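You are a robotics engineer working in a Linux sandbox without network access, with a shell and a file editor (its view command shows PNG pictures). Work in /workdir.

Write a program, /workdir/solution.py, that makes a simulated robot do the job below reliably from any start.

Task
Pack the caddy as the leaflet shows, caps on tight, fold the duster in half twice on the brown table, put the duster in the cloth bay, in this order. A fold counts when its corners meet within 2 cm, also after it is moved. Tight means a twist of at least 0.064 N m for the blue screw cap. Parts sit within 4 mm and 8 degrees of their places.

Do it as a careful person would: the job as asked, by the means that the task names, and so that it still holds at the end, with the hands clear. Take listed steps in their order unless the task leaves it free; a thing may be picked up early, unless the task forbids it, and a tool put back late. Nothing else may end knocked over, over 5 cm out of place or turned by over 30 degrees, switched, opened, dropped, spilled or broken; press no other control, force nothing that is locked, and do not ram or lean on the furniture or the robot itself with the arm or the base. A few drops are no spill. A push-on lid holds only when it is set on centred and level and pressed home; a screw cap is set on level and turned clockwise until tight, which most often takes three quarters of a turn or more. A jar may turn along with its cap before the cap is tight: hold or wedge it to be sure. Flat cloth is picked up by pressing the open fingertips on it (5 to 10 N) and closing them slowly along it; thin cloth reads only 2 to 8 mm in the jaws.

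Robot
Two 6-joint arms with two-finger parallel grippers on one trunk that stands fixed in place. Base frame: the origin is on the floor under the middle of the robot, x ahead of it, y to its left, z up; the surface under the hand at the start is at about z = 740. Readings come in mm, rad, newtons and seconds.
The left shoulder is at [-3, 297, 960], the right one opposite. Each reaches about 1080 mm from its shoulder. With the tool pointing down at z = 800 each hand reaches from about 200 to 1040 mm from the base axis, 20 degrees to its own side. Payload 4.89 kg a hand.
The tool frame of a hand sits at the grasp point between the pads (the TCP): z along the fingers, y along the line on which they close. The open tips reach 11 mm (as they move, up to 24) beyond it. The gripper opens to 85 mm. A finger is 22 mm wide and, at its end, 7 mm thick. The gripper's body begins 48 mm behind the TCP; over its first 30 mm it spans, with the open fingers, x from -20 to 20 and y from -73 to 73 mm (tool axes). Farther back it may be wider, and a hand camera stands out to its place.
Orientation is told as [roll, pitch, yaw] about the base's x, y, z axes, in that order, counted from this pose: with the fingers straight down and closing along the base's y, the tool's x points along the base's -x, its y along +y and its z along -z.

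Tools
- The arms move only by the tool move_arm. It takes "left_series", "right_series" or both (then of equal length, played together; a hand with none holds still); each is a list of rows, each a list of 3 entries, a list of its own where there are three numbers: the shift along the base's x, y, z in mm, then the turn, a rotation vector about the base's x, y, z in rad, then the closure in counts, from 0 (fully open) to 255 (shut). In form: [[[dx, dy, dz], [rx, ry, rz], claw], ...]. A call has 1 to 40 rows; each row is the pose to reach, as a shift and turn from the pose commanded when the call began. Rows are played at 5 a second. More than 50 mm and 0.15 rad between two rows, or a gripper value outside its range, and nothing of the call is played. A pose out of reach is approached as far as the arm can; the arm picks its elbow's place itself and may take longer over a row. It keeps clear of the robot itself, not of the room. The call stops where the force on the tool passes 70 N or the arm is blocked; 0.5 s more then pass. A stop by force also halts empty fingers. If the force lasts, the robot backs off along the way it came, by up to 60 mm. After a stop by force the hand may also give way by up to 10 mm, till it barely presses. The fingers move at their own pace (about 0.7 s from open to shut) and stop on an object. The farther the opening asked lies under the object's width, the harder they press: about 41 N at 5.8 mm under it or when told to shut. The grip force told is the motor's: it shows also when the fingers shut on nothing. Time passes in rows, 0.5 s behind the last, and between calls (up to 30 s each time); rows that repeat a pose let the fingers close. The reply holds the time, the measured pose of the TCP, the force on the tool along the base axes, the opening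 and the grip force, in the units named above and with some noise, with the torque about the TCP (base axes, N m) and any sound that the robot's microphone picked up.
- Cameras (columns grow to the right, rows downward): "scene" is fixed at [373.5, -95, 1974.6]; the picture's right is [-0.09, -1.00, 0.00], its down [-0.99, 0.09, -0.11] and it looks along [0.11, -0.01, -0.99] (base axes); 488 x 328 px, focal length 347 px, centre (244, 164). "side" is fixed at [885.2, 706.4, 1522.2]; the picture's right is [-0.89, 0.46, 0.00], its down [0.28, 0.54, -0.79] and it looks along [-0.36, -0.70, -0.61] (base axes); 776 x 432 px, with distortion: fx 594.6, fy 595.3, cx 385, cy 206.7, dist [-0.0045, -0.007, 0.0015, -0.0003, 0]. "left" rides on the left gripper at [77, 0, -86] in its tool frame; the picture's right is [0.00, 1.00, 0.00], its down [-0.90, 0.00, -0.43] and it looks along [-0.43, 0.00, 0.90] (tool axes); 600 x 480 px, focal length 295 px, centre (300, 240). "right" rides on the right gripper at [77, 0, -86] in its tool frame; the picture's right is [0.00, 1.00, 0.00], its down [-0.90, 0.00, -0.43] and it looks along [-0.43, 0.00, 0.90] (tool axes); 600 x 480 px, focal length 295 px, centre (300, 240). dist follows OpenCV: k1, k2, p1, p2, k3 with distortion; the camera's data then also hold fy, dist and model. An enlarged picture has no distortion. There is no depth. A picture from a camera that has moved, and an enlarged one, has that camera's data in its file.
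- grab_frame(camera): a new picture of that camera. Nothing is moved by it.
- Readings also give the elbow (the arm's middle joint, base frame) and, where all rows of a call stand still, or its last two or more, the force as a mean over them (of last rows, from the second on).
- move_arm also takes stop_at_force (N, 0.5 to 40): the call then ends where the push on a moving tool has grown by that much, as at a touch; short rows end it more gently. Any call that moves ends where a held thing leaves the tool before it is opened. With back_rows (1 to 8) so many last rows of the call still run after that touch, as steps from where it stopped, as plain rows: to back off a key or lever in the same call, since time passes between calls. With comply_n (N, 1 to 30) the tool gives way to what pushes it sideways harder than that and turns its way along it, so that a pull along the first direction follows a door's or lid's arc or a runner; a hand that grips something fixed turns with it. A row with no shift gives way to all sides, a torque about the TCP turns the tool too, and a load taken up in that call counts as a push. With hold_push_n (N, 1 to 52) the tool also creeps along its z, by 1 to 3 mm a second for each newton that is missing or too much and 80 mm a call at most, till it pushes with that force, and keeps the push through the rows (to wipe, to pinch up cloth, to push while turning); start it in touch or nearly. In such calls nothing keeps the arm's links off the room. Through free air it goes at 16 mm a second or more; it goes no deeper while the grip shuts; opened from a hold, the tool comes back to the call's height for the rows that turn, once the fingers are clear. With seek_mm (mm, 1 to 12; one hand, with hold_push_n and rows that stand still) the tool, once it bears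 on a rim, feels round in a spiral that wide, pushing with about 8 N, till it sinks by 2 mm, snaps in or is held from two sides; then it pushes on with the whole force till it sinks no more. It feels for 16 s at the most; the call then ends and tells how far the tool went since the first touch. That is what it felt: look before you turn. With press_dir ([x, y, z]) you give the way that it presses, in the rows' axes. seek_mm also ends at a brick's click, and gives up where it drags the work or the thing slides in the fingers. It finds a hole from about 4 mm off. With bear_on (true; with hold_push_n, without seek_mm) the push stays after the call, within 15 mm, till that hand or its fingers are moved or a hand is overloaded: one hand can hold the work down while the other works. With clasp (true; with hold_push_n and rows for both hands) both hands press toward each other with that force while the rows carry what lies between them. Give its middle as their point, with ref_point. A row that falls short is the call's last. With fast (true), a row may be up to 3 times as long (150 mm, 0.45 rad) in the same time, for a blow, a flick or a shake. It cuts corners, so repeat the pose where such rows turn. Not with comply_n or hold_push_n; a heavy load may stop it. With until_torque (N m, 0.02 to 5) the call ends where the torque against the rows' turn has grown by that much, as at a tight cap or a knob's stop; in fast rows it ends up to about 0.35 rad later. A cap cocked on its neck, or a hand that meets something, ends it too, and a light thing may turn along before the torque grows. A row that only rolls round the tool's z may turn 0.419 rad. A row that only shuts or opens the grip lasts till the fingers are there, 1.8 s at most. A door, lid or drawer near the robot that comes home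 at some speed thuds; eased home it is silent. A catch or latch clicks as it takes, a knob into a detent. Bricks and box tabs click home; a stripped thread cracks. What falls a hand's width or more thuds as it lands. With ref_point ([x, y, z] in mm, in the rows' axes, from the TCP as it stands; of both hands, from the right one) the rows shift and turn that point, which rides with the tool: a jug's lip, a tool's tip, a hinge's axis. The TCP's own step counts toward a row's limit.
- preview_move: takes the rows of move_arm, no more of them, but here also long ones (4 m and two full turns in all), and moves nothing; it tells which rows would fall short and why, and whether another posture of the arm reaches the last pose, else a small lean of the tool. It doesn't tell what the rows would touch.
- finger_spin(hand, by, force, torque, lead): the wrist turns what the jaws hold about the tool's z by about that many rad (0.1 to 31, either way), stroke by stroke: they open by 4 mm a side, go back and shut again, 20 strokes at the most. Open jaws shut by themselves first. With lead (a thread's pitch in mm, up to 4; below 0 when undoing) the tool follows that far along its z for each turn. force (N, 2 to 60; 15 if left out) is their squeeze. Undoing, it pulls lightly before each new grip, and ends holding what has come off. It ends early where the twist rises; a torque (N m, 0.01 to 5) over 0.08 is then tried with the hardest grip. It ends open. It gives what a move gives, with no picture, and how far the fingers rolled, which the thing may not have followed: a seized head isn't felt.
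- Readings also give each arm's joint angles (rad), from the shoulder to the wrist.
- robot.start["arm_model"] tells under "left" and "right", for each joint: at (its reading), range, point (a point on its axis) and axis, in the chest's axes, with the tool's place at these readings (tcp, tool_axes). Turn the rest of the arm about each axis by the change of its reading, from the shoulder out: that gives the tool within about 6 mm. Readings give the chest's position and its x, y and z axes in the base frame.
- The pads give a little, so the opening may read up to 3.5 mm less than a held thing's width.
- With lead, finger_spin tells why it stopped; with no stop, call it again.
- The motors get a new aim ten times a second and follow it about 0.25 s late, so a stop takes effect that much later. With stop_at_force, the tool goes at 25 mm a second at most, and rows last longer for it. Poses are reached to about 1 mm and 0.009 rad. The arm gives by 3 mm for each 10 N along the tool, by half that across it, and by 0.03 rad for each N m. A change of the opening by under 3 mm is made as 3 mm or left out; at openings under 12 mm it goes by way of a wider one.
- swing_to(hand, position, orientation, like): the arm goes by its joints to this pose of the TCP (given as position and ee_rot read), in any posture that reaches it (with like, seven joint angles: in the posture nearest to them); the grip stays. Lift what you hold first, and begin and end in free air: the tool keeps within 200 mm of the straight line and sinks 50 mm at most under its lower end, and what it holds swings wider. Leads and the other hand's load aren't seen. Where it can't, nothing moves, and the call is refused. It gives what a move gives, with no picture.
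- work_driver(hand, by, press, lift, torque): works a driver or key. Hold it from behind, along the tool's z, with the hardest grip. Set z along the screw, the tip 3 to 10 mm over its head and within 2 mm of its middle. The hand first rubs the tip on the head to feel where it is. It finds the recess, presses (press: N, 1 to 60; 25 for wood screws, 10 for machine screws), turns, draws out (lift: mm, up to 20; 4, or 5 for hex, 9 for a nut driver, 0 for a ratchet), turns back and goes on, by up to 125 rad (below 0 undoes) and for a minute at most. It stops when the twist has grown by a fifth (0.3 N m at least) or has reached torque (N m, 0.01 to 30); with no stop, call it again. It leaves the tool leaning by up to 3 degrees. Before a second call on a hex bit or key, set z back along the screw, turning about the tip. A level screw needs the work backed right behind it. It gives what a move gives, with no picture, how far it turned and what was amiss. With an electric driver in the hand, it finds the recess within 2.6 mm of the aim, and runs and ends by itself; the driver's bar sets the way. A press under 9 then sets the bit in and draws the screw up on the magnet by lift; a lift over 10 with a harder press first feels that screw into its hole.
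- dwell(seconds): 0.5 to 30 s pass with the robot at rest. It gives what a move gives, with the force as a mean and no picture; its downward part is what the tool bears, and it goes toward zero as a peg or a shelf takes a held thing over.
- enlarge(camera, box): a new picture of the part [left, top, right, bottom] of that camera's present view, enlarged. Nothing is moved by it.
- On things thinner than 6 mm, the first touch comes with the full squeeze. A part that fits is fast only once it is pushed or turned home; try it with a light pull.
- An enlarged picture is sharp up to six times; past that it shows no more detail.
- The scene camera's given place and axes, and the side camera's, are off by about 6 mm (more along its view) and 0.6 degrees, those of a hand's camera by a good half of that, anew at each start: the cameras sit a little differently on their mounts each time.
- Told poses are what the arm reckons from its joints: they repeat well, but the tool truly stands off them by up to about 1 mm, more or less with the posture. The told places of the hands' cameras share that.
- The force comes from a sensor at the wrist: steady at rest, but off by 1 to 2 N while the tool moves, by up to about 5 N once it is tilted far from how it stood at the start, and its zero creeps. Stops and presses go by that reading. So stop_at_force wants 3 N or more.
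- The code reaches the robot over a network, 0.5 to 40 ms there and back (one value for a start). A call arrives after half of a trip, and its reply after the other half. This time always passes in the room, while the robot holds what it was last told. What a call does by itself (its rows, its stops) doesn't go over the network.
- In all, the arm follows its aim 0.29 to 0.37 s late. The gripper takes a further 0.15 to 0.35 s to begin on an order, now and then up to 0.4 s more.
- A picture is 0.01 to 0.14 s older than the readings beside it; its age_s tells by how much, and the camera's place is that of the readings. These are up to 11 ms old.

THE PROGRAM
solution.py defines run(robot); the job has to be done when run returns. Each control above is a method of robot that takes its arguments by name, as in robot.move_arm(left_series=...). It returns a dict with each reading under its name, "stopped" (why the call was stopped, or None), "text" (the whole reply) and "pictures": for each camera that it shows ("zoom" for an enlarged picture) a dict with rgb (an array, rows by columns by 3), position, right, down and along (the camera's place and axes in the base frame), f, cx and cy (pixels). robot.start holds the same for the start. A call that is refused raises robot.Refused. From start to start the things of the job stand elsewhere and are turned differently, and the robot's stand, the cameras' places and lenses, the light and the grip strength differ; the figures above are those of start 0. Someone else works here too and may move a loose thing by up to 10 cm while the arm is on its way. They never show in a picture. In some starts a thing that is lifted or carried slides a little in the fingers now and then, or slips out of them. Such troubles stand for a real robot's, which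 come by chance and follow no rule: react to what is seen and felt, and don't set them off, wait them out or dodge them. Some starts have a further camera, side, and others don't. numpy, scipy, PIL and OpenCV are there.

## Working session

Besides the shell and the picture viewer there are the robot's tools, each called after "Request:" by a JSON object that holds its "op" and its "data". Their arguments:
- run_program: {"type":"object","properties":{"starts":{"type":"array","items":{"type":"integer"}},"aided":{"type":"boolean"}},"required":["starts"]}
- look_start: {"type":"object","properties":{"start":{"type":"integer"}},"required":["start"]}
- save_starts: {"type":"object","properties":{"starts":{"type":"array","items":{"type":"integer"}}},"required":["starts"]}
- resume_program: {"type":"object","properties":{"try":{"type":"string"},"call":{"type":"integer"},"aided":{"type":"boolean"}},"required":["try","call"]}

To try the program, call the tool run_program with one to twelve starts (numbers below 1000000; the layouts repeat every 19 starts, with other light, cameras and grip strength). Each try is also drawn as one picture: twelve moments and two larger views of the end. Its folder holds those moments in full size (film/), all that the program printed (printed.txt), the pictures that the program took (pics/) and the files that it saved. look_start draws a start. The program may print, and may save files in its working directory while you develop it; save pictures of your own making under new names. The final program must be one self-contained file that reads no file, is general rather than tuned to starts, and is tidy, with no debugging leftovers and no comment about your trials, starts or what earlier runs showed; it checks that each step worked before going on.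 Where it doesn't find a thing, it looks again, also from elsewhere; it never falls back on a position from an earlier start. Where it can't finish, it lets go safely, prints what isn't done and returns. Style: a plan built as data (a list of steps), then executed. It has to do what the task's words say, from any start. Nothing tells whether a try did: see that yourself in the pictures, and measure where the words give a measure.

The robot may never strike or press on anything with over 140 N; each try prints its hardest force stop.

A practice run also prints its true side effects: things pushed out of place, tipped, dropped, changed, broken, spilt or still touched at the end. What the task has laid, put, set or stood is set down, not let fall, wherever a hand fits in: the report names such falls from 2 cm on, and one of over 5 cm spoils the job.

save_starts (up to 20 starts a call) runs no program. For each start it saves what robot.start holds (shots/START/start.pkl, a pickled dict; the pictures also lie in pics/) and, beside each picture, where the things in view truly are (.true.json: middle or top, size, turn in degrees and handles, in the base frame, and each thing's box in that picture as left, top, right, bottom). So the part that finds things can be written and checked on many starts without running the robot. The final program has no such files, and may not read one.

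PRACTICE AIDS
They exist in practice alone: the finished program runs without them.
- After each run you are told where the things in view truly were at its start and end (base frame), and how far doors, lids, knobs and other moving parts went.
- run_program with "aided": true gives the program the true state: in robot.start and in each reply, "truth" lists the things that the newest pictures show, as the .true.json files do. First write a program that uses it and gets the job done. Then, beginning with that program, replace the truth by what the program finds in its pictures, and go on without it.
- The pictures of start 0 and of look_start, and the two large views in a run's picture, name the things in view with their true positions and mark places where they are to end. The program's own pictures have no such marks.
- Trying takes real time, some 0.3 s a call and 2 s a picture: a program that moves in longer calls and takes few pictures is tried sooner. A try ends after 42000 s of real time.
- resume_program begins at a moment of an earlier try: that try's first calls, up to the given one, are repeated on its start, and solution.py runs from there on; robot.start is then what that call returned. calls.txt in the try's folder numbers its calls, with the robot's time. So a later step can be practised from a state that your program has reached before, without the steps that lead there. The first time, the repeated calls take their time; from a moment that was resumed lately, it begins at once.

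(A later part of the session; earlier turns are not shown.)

```bash
cd /workdir && cat src/50_station.py
```

```text
# ------------------------------------------------------------------------- what is where, and room

WALL_GAP = 8.0          # between the table's right edge and the wall
LEAFLET_SLOPE = 0.35    # the leaflet stands behind the caddy and leans back by this much
LEAFLET_HEIGHT = 270.0
REST_HEIGHT = 19.0      # axis of a brush on the brush rest
REST_MIDDLE = 55.0      # from a brush's end to the middle between the rest's two cradles
ARM_RADIUS = 50.0
ROOMY = 10.0            # clearance beyond this is worth nothing more
#                    point looked at (caddy frame), distance, yaw, lean
CALIBRATION_VIEWS = [((0, -60, 24), 290, 0, 0), ((0, -60, 24), 240, -150, 10), ((0, -100, 24), 230, -90, -25),
                     ((0, -60, 24), 220, 0, -20), ((0, -100, 24), 230, 90, 30), ((-60, 100, 24), 350, 0, 0)]
SURVEY_VIEWS = [((-150, -70, 0), 380, 0, 5), ((-150, 190, 0), 380, 0, 5), ((-150, -60, 0), 360, -90, -10),
                ((-40, -60, 0), 400, 0, 10), ((-100, 330, 0), 420, 0, 0), ((-200, 60, 0), 330, 60, 15)]
CADDY_VIEWS = [((0, -20, 24), 400, 0, 10), ((0, 40, 24), 400, 60, 15)]


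class Station:
    """Both hands, and what is known of the table and the things on it."""

    def __init__(self, robot):
        self.robot = robot
        self.left, self.right = Hand(robot, "left"), Hand(robot, "right")
        self.parts = make_parts()
        self.caddy = None
        self.table = None               # a frame on the table, where the caddy first stood
        self.wall = -CADDY.HALF_Y - 60  # the wall's y in that frame, until it is measured
        self.front, self.far_end = -CADDY.HALF_X - 230, 600.0  # the table's front and left edges, likewise

    @property
    def table_z(self):
        return self.table.p[2]

    def things(self, but=()):
        return [(p.shape, p.pose) for name, p in self.parts.items() if p.pose is not None and name not in but]

    def screens(self, pose, *but):
        """The things that may hide something at a pose."""
        return [(s, p) for s, p in self.things(but) + [(CADDY, self.caddy)] if norm((p.p - pose.p)[:2]) < 260]

    def on_table(self, points, margin):
        u, v, _ = np.moveaxis(self.table.into(points), -1, 0)
        return (u > self.front + margin) & (v > self.wall + WALL_GAP + margin) & (v < self.far_end - margin)

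    def room_distance(self, points):
        """Distance of points from the wall and from the space that the leaflet may take."""
        u, v, h = np.moveaxis(self.table.into(points), -1, 0)
        face = (CADDY.HALF_X + 4 + LEAFLET_SLOPE * np.minimum(h, LEAFLET_HEIGHT) - u) * 0.94
        return np.minimum(v - self.wall, np.maximum(face, np.maximum(h - LEAFLET_HEIGHT, v - 350)))

    def distance(self, points, but=()):
        nearest = np.minimum(self.room_distance(points), CADDY.distance(self.caddy.into(points)))
        for shape, pose in self.things(but):
            nearest = np.minimum(nearest, shape.distance(pose.into(points)))
        return nearest

    def clearance(self, hand, poses, opening, but=(), load=None):
        """Free room round the hand, its arm and its load (points in the tool frame) at each pose."""
        p, R = np.array([x.p for x in poses]), np.array([x.R for x in poses])

        def placed(points):
            return p[:, None] + np.einsum("nij,kj->nki", R, points)

        fingers = finger_points(opening) if load is None else np.vstack([finger_points(opening), load])
        balls = gripper_balls(opening)
        centres = placed(balls[:, :3])
        body = np.minimum(self.distance(centres, but), centres[..., 2] - self.table_z) - balls[:, 3]
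        arm, _, easy = hand.posture(p, R)
        arm = np.minimum(self.distance(arm, but), arm[..., 2] - self.table_z - 80) - ARM_RADIUS
        tips = self.distance(placed(fingers), but) + 2
        return np.where(easy, np.minimum(np.minimum(tips.min(axis=1), body.min(axis=1)), arm.min(axis=1)), -99.0)

    def route(self, hand, goal, opening, but=(), load=None, least_rise=0.0):
        """Corners of a way to goal: up, across at the least height that is free, and down."""
        start, away = hand.pose, self.table.R[:, 1]
        ends = self.clearance(hand, [start, goal], opening, but, load)
        best, best_room = None, -np.inf
        lowest = max(start.p[2], goal.p[2]) + least_rise
        for rise, aside in sorted(itertools.product((0, 25, 50, 80, 120, 160), (0, 50, 110, 180)), key=sum):
            up, over = (x.raised(lowest + rise - x.p[2]) for x in (start, goal))
            corners = [up, up.shifted(away * aside), over.shifted(away * aside), over, goal]
            across = [x for a, b in zip(corners[:3], corners[1:4]) for x in hand.path(a, b, 20.0)]
            room = self.clearance(hand, across, opening, but, load)
            from_end = np.min([[norm(x.p - e.p) + 150 * norm(rotvec(x.R @ e.R.T)) for x in across] for e in (up, over)], axis=0)
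            room = (room - np.minimum(14.0, min(ends.min(), 14.0) - 1 + from_end / 10)).min()
            if room > best_room:
                best, best_room = corners, room
            if room >= 0:
                break
        if best_room < -9:
            raise Failed("no free way for the hand")
        return [b for a, b in zip([start] + best, best) if norm(a.p - b.p) + 100 * norm(a.R - b.R) > 0.5] or [goal]

    def travel(self, goal, opening=None, hand=None, rest=2):
        """Take an empty hand to a pose."""
        hand = hand or self.right
        stopped = hand.go(*self.route(hand, goal, max(hand.opening, opening or 0)), opening=opening, rest=rest, step=45)
        if stopped:
            raise Failed(f"the {hand.name} hand did not get there: {stopped}")

    def viewpoint(self, target, distance, yaw, lean):
        """A pose of the right hand, clear of the room, whose camera has the target above the fingers."""
        R = self.table.R @ tool_axes(yaw, lean)
        eye = target - distance * R @ CAMERA_ON_HAND.R @ unit([0, -0.17, 1])
        pose = Pose(eye - R @ CAMERA_ON_HAND.p, R)
        pose = pose.raised(max(0.0, self.table_z + 175 - pose.p[2]))
        shifts = sorted(itertools.product((0, -40, -80, -130, 50), range(0, 150, 20), (0, 30, 60)), key=norm)
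        poses = [pose.shifted(self.table.R @ s) for s in shifts]
        room = self.clearance(self.right, poses, 85.0)
        return poses[int(np.argmax(np.minimum(room, 15)))]

    def look_from(self, target, distance, yaw, lean):
        self.travel(self.viewpoint(self.table.out(target), distance, yaw, lean), opening=85)
        return self.right.look()

    # ---- the caddy and the table

    def spot_caddy(self, pictures):
        """The caddy's rough pose from the first picture that shows all of it."""
        for picture in pictures:
            view = View(picture)
            count, labels, stats, _ = cv2.connectedComponentsWithStats(view.mask("teal").astype(np.uint8))
            for label in 1 + np.argsort(-stats[1:, cv2.CC_STAT_AREA])[:3]:
                mask = cv2.morphologyEx((labels == label).astype(np.uint8), cv2.MORPH_OPEN, np.ones((3, 3), np.uint8))
                pixels = np.argwhere(mask)[:, ::-1] + 0.5
                if len(pixels) < 200:
                    continue
                middle, size, angle = cv2.minAreaRect(view.on_level(pixels, TABLE_Z + 20)[:, :2].astype(np.float32))
                if abs(max(size) - 2 * CADDY.HALF_Y - 8) < 30 and abs(min(size) - 2 * CADDY.HALF_X - 8) < 35:
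                    yaw = (angle + (90 if size[0] > size[1] else 0) + 90) % 180 - 90
                    return Pose(np.array([*middle, TABLE_Z]), turn(EZ * math.radians(yaw)))
        return None

    def park_left(self):
        hand = self.left
        high = max(hand.pose.p[2], TABLE_Z + 330)
        hand.go(hand.pose.raised(high - hand.pose.p[2]), Pose(np.array([420.0, 380.0, high]), DOWN), opening=85, step=45)

    def find_caddy(self):
        pictures = self.robot.start["pictures"]
        self.caddy = self.spot_caddy([pictures[c] for c in ("scene", "right", "side", "left") if c in pictures])
        self.park_left()
        for x, y in ((400, -380), (520, -300), (420, -150)):
            if self.caddy is None:
                self.right.go(Pose(np.array([x, y, TABLE_Z + 380]), DOWN), rest=2)
                self.caddy = self.spot_caddy([self.robot.grab_frame(camera=c)["pictures"][c] for c in ("right", "scene")])
        if self.caddy is None:
            raise Failed("the caddy was not found")
        self.table = self.caddy

    def calibrate_camera(self):
        """Measure the caddy's pose and the right camera's true mount, from several sides and one touch."""
        hand, sightings, span = self.right, [], 28
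        deck = [(x, y, CADDY.DECK_Z) for x in (-CADDY.HALF_X, CADDY.HALF_X) for y in (-CADDY.HALF_Y, CADDY.DIVIDE_Y)]
        for target, *where in CALIBRATION_VIEWS:
            self.travel(self.viewpoint(self.caddy.out(target), *where), opening=85, rest=4)
            view = hand.look_at(self.caddy.out(deck), span)
            middle = self.caddy.out(np.mean(deck, axis=0))
            pose, _ = fit([view], CADDY, self.caddy, [slide(EX, span), slide(EY, span), tip(EZ, span / 7)], pivot=middle)
            pose, quality = fit([view], CADDY, pose, [slide(EX, 3), slide(EY, 3), slide(EZ, 6), tip(EZ, 0, 2),
                                                     tip(EX, 0, 1), tip(EY, 0, 1)], pivot=middle)
            if quality > 0.45:
                sightings.append((view, *edge_matches(view, CADDY, pose)))
                hand.mount, self.caddy, _ = calibrate(sightings, self.caddy)
                self.table, span = self.caddy, 14
        if len(sightings) < 3:
            raise Failed("the caddy could not be measured")
        spot = self.caddy @ Pose(CADDY.BARE_DECK + EZ * (finger_reach(0) + 7), DOWN)
        self.travel(spot.raised(40), opening=0, rest=0)
        hand.go(spot, step=20)
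        touched = hand.creep(-14 * EZ, 1.0, 3.5)
        deck_z = hand.pose.p[2] - finger_reach(0) if touched else None
        hand.go(spot.raised(60))
        hand.mount, self.caddy, misfit = calibrate(sightings, self.caddy, deck_z)
        self.table = self.caddy
        if misfit > 1.0:
            raise Failed("the views of the caddy disagree")

    def follow_caddy(self, pose):
        """Take a new pose of the caddy, and of what stands in it."""
        for part in self.parts.values():
            if part.packed:
                part.pose = pose @ self.caddy.inverse() @ part.pose
        self.caddy = pose

    def caddy_in_place(self, view, others):
        """Whether the caddy's floor shows in a picture where it should."""
        points = self.caddy.out(CADDY.TOP)
        seen = view.sees(points, others)
        return seen.sum() < 10 or view.shows("teal", points[seen]).mean() > 0.8

    def find_caddy_again(self):
        """Measure the caddy anew from above, after it has been moved."""
        for where in CADDY_VIEWS:
            self.travel(self.viewpoint(self.table.out(where[0]), *where[1:]))
            view, best = self.right.look(), (self.caddy, 0.0)
            shifts = np.array([(x, y, 0.0) for x in range(-130, 131, 6) for y in range(-130, 131, 6)])
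            for angle in (0, -8, 8, -16, 16):
                start = Pose(self.caddy.p, turn(EZ * math.radians(angle)) @ self.caddy.R)
                cover = view.shows("teal", start.out(CADDY.TOP) + shifts[:, None]).mean(axis=1)
                freedoms = [slide(EX, 14), slide(EY, 14), tip(EZ, 5)]
                best = max(best, fit([view], CADDY, start.shifted(shifts[np.argmax(cover)]), freedoms), key=lambda f: f[1])
            if best[1] > 0.45:
                return self.follow_caddy(best[0])
        raise Failed("the caddy was not found")

    def measure_table(self, views):
        """Find the table's front edge and its right edge, behind which the wall stands."""
        def edge(us, vs, axis, values):
            points = self.table.out(np.stack(np.broadcast_arrays(us[:, None], vs, 0.0), axis=-1))
            seen = [view.sees(points) for view in views]
            brown = sum((s & view.shows("brown", points)).sum(axis=axis) for s, view in zip(seen, views))
            on_table = np.flatnonzero(brown > 0.25 * sum(s.sum(axis=axis) for s in seen) + 2)
            return values[on_table[-1]] if len(on_table) else values[0]

        us, vs = np.arange(-CADDY.HALF_X - 30, -420, -1.0), np.arange(-CADDY.HALF_Y - 30, -380, -1.0)
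        self.front = edge(us, np.arange(-200.0, 300, 10), 1, us)
        self.far_end = edge(np.arange(self.front + 20, 0, 8), np.arange(300.0, 800, 2), 0, np.arange(300.0, 800, 2))
        self.wall = edge(np.arange(self.front + 20, 100, 8), vs, 0, vs) - WALL_GAP

    # ---- the parts

    def postures(self, part, standing):
        """The ways a part can rest: (axes, offset of its foot from the spot on the floor under its middle)."""
        if standing:
            return [(np.eye(3), np.zeros(3))]
        shape = part.shape
        heights = [shape.radius] if part.stands else [REST_HEIGHT, part.width / 2 + 1]
        return [(frame_along(heading(a)), EZ * h - heading(a) * shape.height / 2) for a in range(0, 360, 10) for h in heights]

    def refine(self, name, views, pose, span):
        """Fit a resting part near a pose. Gives the pose and a score from its edges and colours."""
        shape, others = self.parts[name].shape, self.screens(pose, name)
        freedoms = [slide(EX, span), slide(EY, span)] + ([] if pose.axis[2] > 0.7 else [tip(EZ, min(span, 6))])
        pose, quality = fit(views, shape, pose, freedoms, others, pivot=pose.out(EZ * shape.height / 2))
        colour, shown = colour_match(views, shape, pose.p[None], pose.R, others)
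        return pose, float(quality * colour[0] * min(1.0, shown[0] / 0.5))

    def search(self, name, views, standing):
        """Look for a part all over the table. Gives its pose or None."""
        part = self.parts[name]
        shape, others = part.shape, self.things([name])
        for view in views if "slate" in shape.colours else ():  # wall, floor and gripper are as dark as the part
            points = view.on_level(view.pixels(), self.table_z)
            view.mask("slate")[~(self.on_table(points, 5) & view.sees(points))] = False
        spots = np.stack(np.broadcast_arrays(np.arange(self.front + 8, CADDY.HALF_X + 10, 4)[:, None],
                                             np.arange(self.wall + 22, self.far_end, 4), 0.0), axis=-1).reshape(-1, 3)
        spots = self.table.out(spots)
        spots[:, 2] += CADDY.floor(self.caddy.into(spots))
        postures = self.postures(part, standing)
        middles = spots + postures[0][1] + postures[0][0][:, 2] * shape.height / 2
        likely = np.any([view.sees(middles) & view.shows(c, middles) for view in views for c in set(shape.skin[3])], axis=0)
        for other, pose in others:
            likely &= other.distance(pose.into(middles)) > 0.6 * float(shape.radius_at(shape.height / 2))
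        spots = spots[likely]
        if not len(spots):
            return None
        scores = np.array([colour_match(views, shape, spots + offset, R)[0] for R, offset in postures])
        heights = np.array([offset[2] for _, offset in postures])
        best, best_score = None, 0.3
        for _ in range(8):
            i, j = np.unravel_index(np.argmax(scores), scores.shape)
            if scores[i, j] < max(0.4, best_score):
                break
            scores[np.ix_(heights == heights[i], np.linalg.norm(spots - spots[j], axis=1) < 10)] = 0
            pose, score = self.refine(name, views, Pose(spots[j] + postures[i][1], postures[i][0]), 7)
            if score > best_score:
                best, best_score = pose, score
        return best

    def survey(self):
        """Find the caddy, the wall and all the parts."""
        self.find_caddy()
        self.calibrate_camera()
        views = [self.look_from(*where) for where in SURVEY_VIEWS[:3]]
        self.measure_table(views)
        for name, part in self.parts.items():
            part.pose = self.search(name, views, part.stands)
        for name, part in self.parts.items():
            if part.pose is None:
                self.find_again(name)

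    def find_again(self, name):
        """Look for a part from one place after another, also for one that has fallen over."""
        part = self.parts[name]
        part.pose, views = None, []
        for where in SURVEY_VIEWS:
            views = views[-2:] + [self.look_from(*where)]
            for standing in (part.stands, not part.stands):
                if part.pose is None and len(views) > 1:
                    part.pose = self.search(name, views, standing)
            if part.pose is not None:
                return
        raise Failed(f"the {name} was not found")

    def gone(self, view):
        """The loose parts that should show in a picture where they were, and don't."""
        names = []
        for name, part in self.parts.items():
            if part.pose is not None and not part.packed:
                colour, shown = colour_match([view], part.shape, part.pose.p[None], part.pose.R, self.things([name]))
                if shown[0] > 0.6 and colour[0] < 0.35:
                    names.append(name)
        return names
```

```bash
cd /workdir && cat src/60_packing.py
```

```text
# ------------------------------------------------------------------------------------- packing

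class Lost(Failed):
    """The part is no longer in the jaws."""


LEANS = (0, 10, -10, 20, -20, 29, -29, 37, -37, 45, -45)  # of the tool from a part's axis, in degrees
CROSS_LEANS = tuple(side * (90 + lean) for side in (1, -1) for lean in (0, 15, -15, 30, -30, 45))
MOST_LEAN = 50.0      # of the tool from the vertical
BITES = (18.0, 9.0)   # from the fingertips to where the pads bear
PAD_HALF_WIDTH = 11.0
RELEASE_GAP = 7.0     # the jaws open this much wider than the part to let go
TIGHT = 0.064         # N m at which the screw cap counts as tight
TRIES = 4


def spins(pose):
    """A round part's pose, turned about its own axis in all the ways that keep its y level."""
    return [Pose(pose.p, pose.R @ turn(EZ * math.radians(a))) for a in range(0, 360, 10 if pose.axis[2] > 0.7 else 180)]


def snap_heard(reply):
    return any(line.startswith("heard") and "snap" in line for line in reply["text"].splitlines())


def lean_of(tool):
    return degrees_between(tool.axis, -EZ)


class Packer(Station):
    """Takes the parts with the right hand and puts them where they belong."""

    def __init__(self, robot):
        super().__init__(robot)
        self.held = None     # name of the part in the jaws
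        self.hold = None     # its pose in the tool frame
        self.as_seen = None  # its pose in the tool frame as fitted to a picture; squeezing changes its looks
        self.origin = None   # where it was taken from

    # ---- choosing a grip

    def grip(self, part, lean, at, bite, poses):
        """The tool's pose in the part's frame, and how long a line the pads touch.

        The pads bear on the part at height `at`, at most `bite` from their tips: less, where the
        fingers would touch the floor with the part at one of the poses.
        """
        sine, cosine = abs(math.sin(math.radians(lean))), math.cos(math.radians(lean))
        for pose in poses:
            if pose.axis[2] > 0.7:
                bite = min(bite, (at - part.toe - PAD_HALF_WIDTH * sine) / max(cosine, 0.01))
            else:
                local = self.caddy.into(pose.out(EZ * at))
                depth = min(13.0, local[2] - CADDY.floor(local) - 1.8)
                bite = min(bite, (depth - PAD_HALF_WIDTH * abs(cosine)) / max(sine, 0.01))
        along = np.arange(-30.0, 30.0)
        touch = ((np.abs(along * sine) < PAD_HALF_WIDTH) & (bite + along * cosine > 0)
                 & (part.shape.radius_at(at + along) > part.width / 2 - 1))
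        R = tool_axes(0, lean)
        return Pose(EZ * at - R[:, 2] * (finger_reach(part.width) - bite), R), float(touch.sum())

    def room_above(self, tools, opening, but):
        """The least clearance on the way straight down to each tool pose."""
        rises = (0, 20, 45, 80)
        room = self.clearance(self.right, [tool.raised(r) for tool in tools for r in rises], opening, but)
        return np.where([lean_of(tool) < MOST_LEAN for tool in tools], room.reshape(-1, len(rises)).min(axis=1), -99.0)

    def placement(self, name, hold, goal, near=None):
        """The best tool pose that brings a part, held so, to its goal, and the clearance there."""
        tools = [pose @ hold.inverse() for pose in spins(goal)]
        room = self.room_above(tools, self.parts[name].width + RELEASE_GAP, [name])
        roll = self.right.posture(np.array([t.p for t in tools]), np.array([t.R for t in tools]))[1]
        away = [norm(rotvec(t.R @ near.R.T)) if near else 0.0 for t in tools]
        i = np.argmax(np.minimum(room, ROOMY) + 0.02 * np.minimum(room, 40) - 0.6 * np.array(away) - 0.4 * np.abs(roll))
        return tools[i], room[i]

    def choose_grip(self, name, start, goal, leans, least_room=0.0):
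        """How to take a part from start so that it can be put at goal: (score, its pose, grip, opening), or None."""
        part, options = self.parts[name], []
        at = part.grip_at if max(start.axis[2], goal.axis[2]) > 0.7 else min(part.shape.height / 2, REST_MIDDLE)
        balls = gripper_balls(part.width)
        for lean, bite in itertools.product(leans, BITES):
            grip, touch = self.grip(part, lean, at, bite, (start, goal))
            poses = [pose for pose in spins(start) if lean_of(pose @ grip) < MOST_LEAN]
            if not poses or touch < 7 or (part.shape.distance(grip.out(balls[:, :3])) - balls[:, 3]).min() < 2.5:
                continue
            target, room_there = self.placement(name, grip.inverse(), goal)
            away = np.array([norm(rotvec((pose @ grip).R @ target.R.T)) for pose in poses])
            for gap in (20, 13, 8) if room_there > least_room else ():
                opening = min(85.0, part.width + gap)
                room = np.minimum(self.room_above([pose @ grip for pose in poses], opening, [name]), room_there)
                score = (np.minimum(room, ROOMY) + 0.02 * np.minimum(room, 40) + 0.2 * gap + 0.15 * min(touch, 25)
                         - 0.04 * (lean_of(target) + lean_of(poses[0] @ grip)) - 0.4 * away + (lean <= 0))
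                options += [(score[i], poses[i], grip, opening) for i in np.flatnonzero(room > least_room)]
        return max(options, key=lambda option: option[0], default=None)

    def stopovers(self, name):
        """Free places in the empty cloth bay for a part, standing if it stands now and lying if it lies."""
        part, bay = self.parts[name], self.caddy @ Pose(CADDY.BAY)
        if part.pose.axis[2] > 0.7:
            poses = [bay @ Pose(np.array([x, y, 0.0])) for y in (55, 0) for x in (-45, 15)]
        else:
            back, up = part.shape.height / 2 + 12, EZ * part.width / 2
            poses = [bay @ Pose(up - back * heading(a), frame_along(heading(a))) for a in (-135, 180, 135, 90, -90, -45)]
        return [pose for pose in poses if all(shape.distance(at.into(pose.out(part.shape.rings))).min() > 25
                                              for shape, at in self.things([name]))]

    # ---- taking and carrying

    def notice_moves(self):
        """Look whether the loose parts are still in their places; find those that are not. Tells whether any moved."""
        view = self.right.look()
        caddy_moved = not self.caddy_in_place(view, self.things())
        names = self.gone(view)
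        if caddy_moved:
            self.find_caddy_again()
        for name in names:
            self.parts[name].pose = None
        for name in names:
            self.find_again(name)
        return caddy_moved or bool(names)

    def take(self, name, goal, leans):
        """Grip a part so that it can be put at goal. Tells whether there was such a grip."""
        hand, part = self.right, self.parts[name]
        for _ in range(TRIES):
            if part.pose is None:
                self.find_again(name)
            choice = self.choose_grip(name, part.pose, goal, leans)
            if choice is None:
                return False
            _, part.pose, grip, opening = choice
            tool = part.pose @ grip
            rise = part.pose.out(part.shape.rings)[:, 2].max() + 18 - tool.out(finger_points(opening))[:, 2].min()
            self.travel(tool.raised(rise), opening, rest=3)
            if self.notice_moves():
                continue
            pose, score = self.refine(name, [hand.look_at(part.pose.out(part.shape.rings), 14)], part.pose, 12)
            shift, part.pose = norm(pose.p - part.pose.p), pose if score > 0.2 else None
            if part.pose is None or shift > 6:
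                continue
            tool = pose @ grip
            hand.go(tool.raised(rise - 8), step=12)
            if hand.creep(tool.p - hand.pose.p, 5.0, 5) or hand.go(tool, rest=1):
                hand.go(tool.raised(rise))
                continue
            hand.set_opening(part.width - part.squeeze, 5)
            if not -part.give < hand.opening - part.width < 2.5:
                hand.set_opening(opening)
                hand.go(tool.raised(rise))
                continue
            self.held, self.origin, part.pose = name, pose, None
            self.note_hold(hand.pose.inverse() @ pose)
            return True
        raise Failed(f"the {name} could not be gripped")

    def note_hold(self, hold):
        """Keep how the part sits in the jaws, which have drawn it to their middle, and how it looks there."""
        axis = unit(hold.axis * (1, 0, 1))
        self.hold = Pose(hold.p * (1, 0, 1), swing(hold.axis, axis) @ hold.R)
        self.as_seen = self.fit_held(self.look_at_held(), self.hold, 2)[0]
        self.hold = self.hold.shifted(EY * np.clip(self.as_seen.p[1], -1, 1))

    def look_at_held(self, *more):
        points = (self.right.pose @ self.hold).out(self.parts[self.held].shape.rings)
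        return self.right.look_at(np.vstack([points, *more]), 10)

    def fit_held(self, view, hold, span):
        """The held part's pose in the tool frame as a picture shows it, and the quality of the fit."""
        tool, part = self.right.pose, self.parts[self.held]
        pose, across = tool @ hold, tool.R[:, 1]
        doubt = max(span / 3, 0.1)
        freedoms = [slide(pose.axis, span, 2 * doubt), slide(np.cross(across, pose.axis), span / 2, doubt),
                    tip(across, span, doubt), slide(across, 0, 0.5)]
        pose, quality = fit([view], part.shape, pose, freedoms, self.screens(pose), pose.out(EZ * part.grip_at))
        return tool.inverse() @ pose, quality

    def check_hold(self, stopped=None):
        hand, part = self.right, self.parts[self.held]
        if hand.opening < part.width - part.squeeze + 0.8:
            raise Lost(f"the {self.held} slipped out of the jaws")
        if stopped:
            raise Failed(f"the hand was stopped with the {self.held}: {stopped}")

    def carry(self, goal):
        """Bring the held part to a pose."""
        hand, part = self.right, self.parts[self.held]
        tool, room = self.placement(self.held, self.hold, goal, near=hand.pose)
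        if room < -3:
            raise Failed(f"there is no room for the hand with the {self.held}")
        load = self.hold.out(part.shape.rings)
        lowest = (hand.pose.out(load)[:, 2].min(), tool.out(load)[:, 2].min())
        corners = self.route(hand, tool, hand.opening, load=load, least_rise=max(0.0, self.table_z + 45 - max(lowest)))
        self.check_hold(hand.go(*corners, rest=3))

    def move_held(self, pose, **options):
        """Take the held part straight to a pose near by, whatever its spin there."""
        now = self.right.pose @ self.hold
        goal = Pose(pose.p, swing(now.axis, pose.axis) @ now.R)
        self.check_hold(self.right.go(goal @ self.hold.inverse(), **options))

    def look_again_at_hold(self, view):
        """Follow the part if it has slid in the fingers, that is, if another pose fits clearly better."""
        unmoved = self.fit_held(view, self.as_seen, 0)[1]
        seen, quality = max((self.fit_held(view, self.as_seen, span) for span in (4, 12)), key=lambda f: f[1])
        if quality > max(0.4, unmoved + 0.18):
            self.hold, self.as_seen = seen @ self.as_seen.inverse() @ self.hold, seen

    def above(self, goal):
        """How far the held part's foot is above a goal."""
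        return float((self.right.pose @ self.hold).p[2] - goal.p[2])

    def let_go(self, pose):
        """Open the jaws, with the part resting at pose, and rise clear of it."""
        hand, part = self.right, self.parts[self.held]
        part.pose, self.held = pose, None
        hand.ease()
        hand.set_opening(part.width + RELEASE_GAP, 5)
        top = pose.out(part.shape.rings)[:, 2].max()
        hand.go(hand.pose.raised(top + 18 - hand.pose.out(finger_points(hand.opening))[:, 2].min()), rest=2, step=25)

    def set_down(self, goal):
        """Put the held part down on whatever is under it."""
        self.carry(goal.raised(20))
        self.look_again_at_hold(self.look_at_held())
        self.move_held(goal.raised(12), step=10)
        self.right.creep(-18 * EZ, 1.5, 3)
        self.let_go(goal)

    def move_to_stopover(self, name, suits):
        """Put a part down at a stopover that suits the next grip."""
        leans = LEANS if self.parts[name].pose.axis[2] > 0.7 else CROSS_LEANS
        for stopover in self.stopovers(name):
            if suits(stopover) and self.take(name, stopover, leans):
                return self.set_down(stopover)
        raise Failed(f"the hand cannot get at the {name}")

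    def take_for(self, name, goal, leans=LEANS):
        """Grip a part for a goal, by way of a stopover if the hand cannot get at it as it is."""
        if not self.take(name, goal, leans):
            self.move_to_stopover(name, lambda pose: self.choose_grip(name, pose, goal, leans, 2.0))
            if not self.take(name, goal, leans):
                raise Failed(f"the hand cannot get at the {name}")

    # ---- the steps

    def seat_pose(self, seat):
        x, y, _, _, floor = CADDY.SEATS[seat]
        return self.caddy @ Pose(np.array([x, y, floor]))

    def make_room(self, seats):
        """Take caps out of corners that the hand could not get into once the containers stand in their seats."""
        caps = [name for name in self.parts if "cap" in name and not self.parts[name].packed]
        loose = {name: self.parts[name].pose for name in seats}
        for name, seat in seats.items():
            self.parts[name].pose = self.seat_pose(seat)
        shut_in = [name for name in caps if not self.choose_grip(name, self.parts[name].pose, self.stopovers(name)[0], LEANS, 5.0)]
        for name, pose in loose.items():
            self.parts[name].pose = pose
        for name in shut_in:
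            self.move_to_stopover(name, lambda pose: True)

    def take_aim(self, target):
        """Measure the held part and the caddy near a target in one picture. Gives the picture."""
        view = self.look_at_held(circle(target, 45, 8)[0])
        self.look_again_at_hold(view)
        others = self.things() + [(self.parts[self.held].shape, self.right.pose @ self.hold)]
        pose, quality = fit([view], CADDY, self.caddy, [slide(EX, 5), slide(EY, 5), tip(EZ, 0, 0.1)], others, target)
        if quality > 0.5:
            self.follow_caddy(pose)
        elif not self.caddy_in_place(self.right.look(), others):
            raise Failed("the caddy has been moved")
        return view

    def lower_onto(self, goal):
        """Bring the held part over a goal and lower it until it touches."""
        self.move_held(goal.raised(self.above(goal)), step=6, rest=1)
        self.right.creep(-EZ * (self.above(goal) + 6), 2.0, 4)
        self.check_hold()

    def seat(self, name, seat):
        """Stand a part in its pocket or socket."""
        hand, part = self.right, self.parts[name]
        depth = CADDY.SEATS[seat][3] - CADDY.SEATS[seat][4]
        if part.pose is not None and norm(part.pose.p - self.seat_pose(seat).p) < 3 and self.confirm(name):
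            return
        self.take_for(name, self.seat_pose(seat))
        for attempt in range(TRIES):
            self.carry(self.seat_pose(seat).raised(depth + 16))
            self.take_aim(self.seat_pose(seat).p + EZ * depth)
            goal = self.seat_pose(seat)
            self.lower_onto(goal)
            if self.above(goal) > depth - 6:
                hand.push(10, seek_mm=4 + attempt)
            elif self.above(goal) > 2:
                hand.push(12)
            self.check_hold()
            if self.above(goal) < 11:  # short of the floor by a little only if it has slid in the fingers
                self.let_go(goal)
                if not self.confirm(name):
                    raise Failed(f"the {name} does not sit right")
                return
            hand.ease()
            hand.go(hand.pose.raised(max(5.0, depth + 16 - self.above(goal))), step=12)
        raise Failed(f"the {name} does not go into its place")

    def confirm(self, name):
        """Check that a part sits where it was put: from where the hand is, and if need be from the side."""
        part = self.parts[name]
        freedoms = [slide(EX, 2, 1), slide(EY, 2, 1), slide(EZ, 8, 2)]
        for where in (None, (260, 0, -20), (260, 70, 25)):
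            if where:
                self.travel(self.viewpoint(part.pose.out(EZ * part.shape.height / 2), *where))
            view = self.right.look_at(part.pose.out(part.shape.rings), 14)
            others = self.screens(part.pose, name)
            pose, quality = fit([view], part.shape, part.pose, freedoms, others)
            colour = colour_match([view], part.shape, pose.p[None], pose.R, others)[0][0]
            if quality > 0.35 and colour > 0.25 and norm(pose.p - part.pose.p) < 3.5:
                part.packed = True
                return True
        part.pose = None
        return False

    def bring_cap(self, name, onto, height, leans):
        """Set a cap on its container, centred and level. Gives the pose that it has when it is home."""
        hand, body = self.right, self.parts[onto]
        self.take_for(name, body.pose.raised(height), leans)
        self.carry(body.pose.raised(body.shape.height + 14))
        view = self.take_aim(body.pose.out(EZ * height))
        others = self.screens(body.pose, onto) + [(self.parts[name].shape, hand.pose @ self.hold)]
        pose, quality = fit([view], body.shape, body.pose, [slide(EX, 2, 0.3), slide(EY, 2, 0.3)], others)
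        goal = (pose if quality > 0.5 else body.pose).raised(height)
        self.lower_onto(goal)
        return goal

    def press_on(self, goal, top):
        """Press on a cap with the shut fingertips. Tells whether it is home then."""
        hand = self.right
        tips = hand.pose.out(finger_points(0))
        lowest = tips[tips[:, 2] < tips[:, 2].min() + 1.5].mean(axis=0)
        over = hand.pose.shifted(goal.out(EZ * top) - lowest)
        hand.go(over.raised(25), opening=0, rest=3, step=15)
        hand.creep(-30 * EZ, 2.0, 4)
        snapped = any(snap_heard(hand.push(force)) for force in (25, 38, 50))
        hand.ease()
        home = hand.pose.p[2] < over.p[2] + 1.8
        hand.go(over.raised(30), opening=60, rest=3)
        return snapped or home

    def push_cap(self, name, onto, height):
        """Set a cap on and press it home."""
        hand = self.right
        goal = self.bring_cap(name, onto, height, LEANS)
        snapped = snap_heard(hand.reply) or any(snap_heard(hand.push(force)) for force in (10, 21))
        self.let_go(goal)
        if not (snapped or self.press_on(goal, self.parts[name].shape.height)) or not self.confirm(name):
            self.parts[name].pose = None
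            raise Failed(f"the {name} is not home")

    def stroke(self, axis, way):
        """Poses that turn the hand about an upright axis (way -1: clockwise) as far as the wrist and the room allow."""
        hand = self.right
        poses = [hand.pose.turned(turn(EZ * way * 0.12 * i), axis) for i in range(1, 45)]
        free = self.clearance(hand, poses, self.parts[self.held].width + 9, [self.held, "dropper bottle"]) > 1
        return poses[:max(int(np.argmin(np.r_[free, False])) - 3, 0)]

    def regrip_cap(self, axis):
        """Let go of the screw cap, turn back, and grip it again."""
        hand, cap = self.right, self.parts[self.held]
        hand.ease()
        hand.set_opening(cap.width + 9)
        centred = hand.pose.shifted((axis - (hand.pose @ self.hold).p) * (1, 1, 0))
        hand.go(centred)
        hand.follow(self.stroke(axis, 1))
        hand.set_opening(cap.width - cap.squeeze, 5)
        self.check_hold()

    def screw_cap(self, name, onto, height):
        """Screw a cap on, pressing down so that the bottle stays put, until the twist is well over TIGHT."""
        hand = self.right
        goal = self.bring_cap(name, onto, height, (0,))
        for _ in range(7):
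            if hand.follow(self.stroke(goal.p, -1), hold_push_n=18, until_torque=1.5 * TIGHT) or self.above(goal) < -1.5:
                if len(self.stroke(goal.p, -1)) < 2:
                    self.regrip_cap(goal.p)
                if self.above(goal) < 2.5 and self.tighten(goal.p):
                    self.let_go(goal)
                    if self.confirm(name):
                        return
                    break
            self.regrip_cap(goal.p)
        raise Failed(f"the {name} did not get tight")

    def tighten(self, axis):
        """Turn on in small steps, pressing harder each time. Tells whether the twist has got high enough."""
        hand = self.right
        for force in (15, 19, 22, 22):
            hand.push(force, 4)
            hand.follow([hand.pose.turned(turn(-EZ * 0.02 * i), axis) for i in range(1, 6)], hold_push_n=force)
            if hand.torque[2] > 1.5 * TIGHT:
                return True
        return False

    def recover(self):
        """After a step has gone wrong: put down what is still held, and get the hand out of the way."""
        hand = self.right
        hand.ease()
        if self.held:
            part, name = self.parts[self.held], self.held
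            try:
                self.check_hold()
                hand.go(hand.pose.raised(25), step=12)
                self.set_down(self.origin)
            except Failed:
                self.held, self.parts[name].pose = None, None
                hand.set_opening(part.width + RELEASE_GAP)
        hand.go(hand.pose.raised(max(0.0, self.table_z + 190 - hand.pose.p[2])), step=20)
        if not self.caddy_in_place(self.look_from(*CADDY_VIEWS[0]), self.things()):
            self.find_caddy_again()
```

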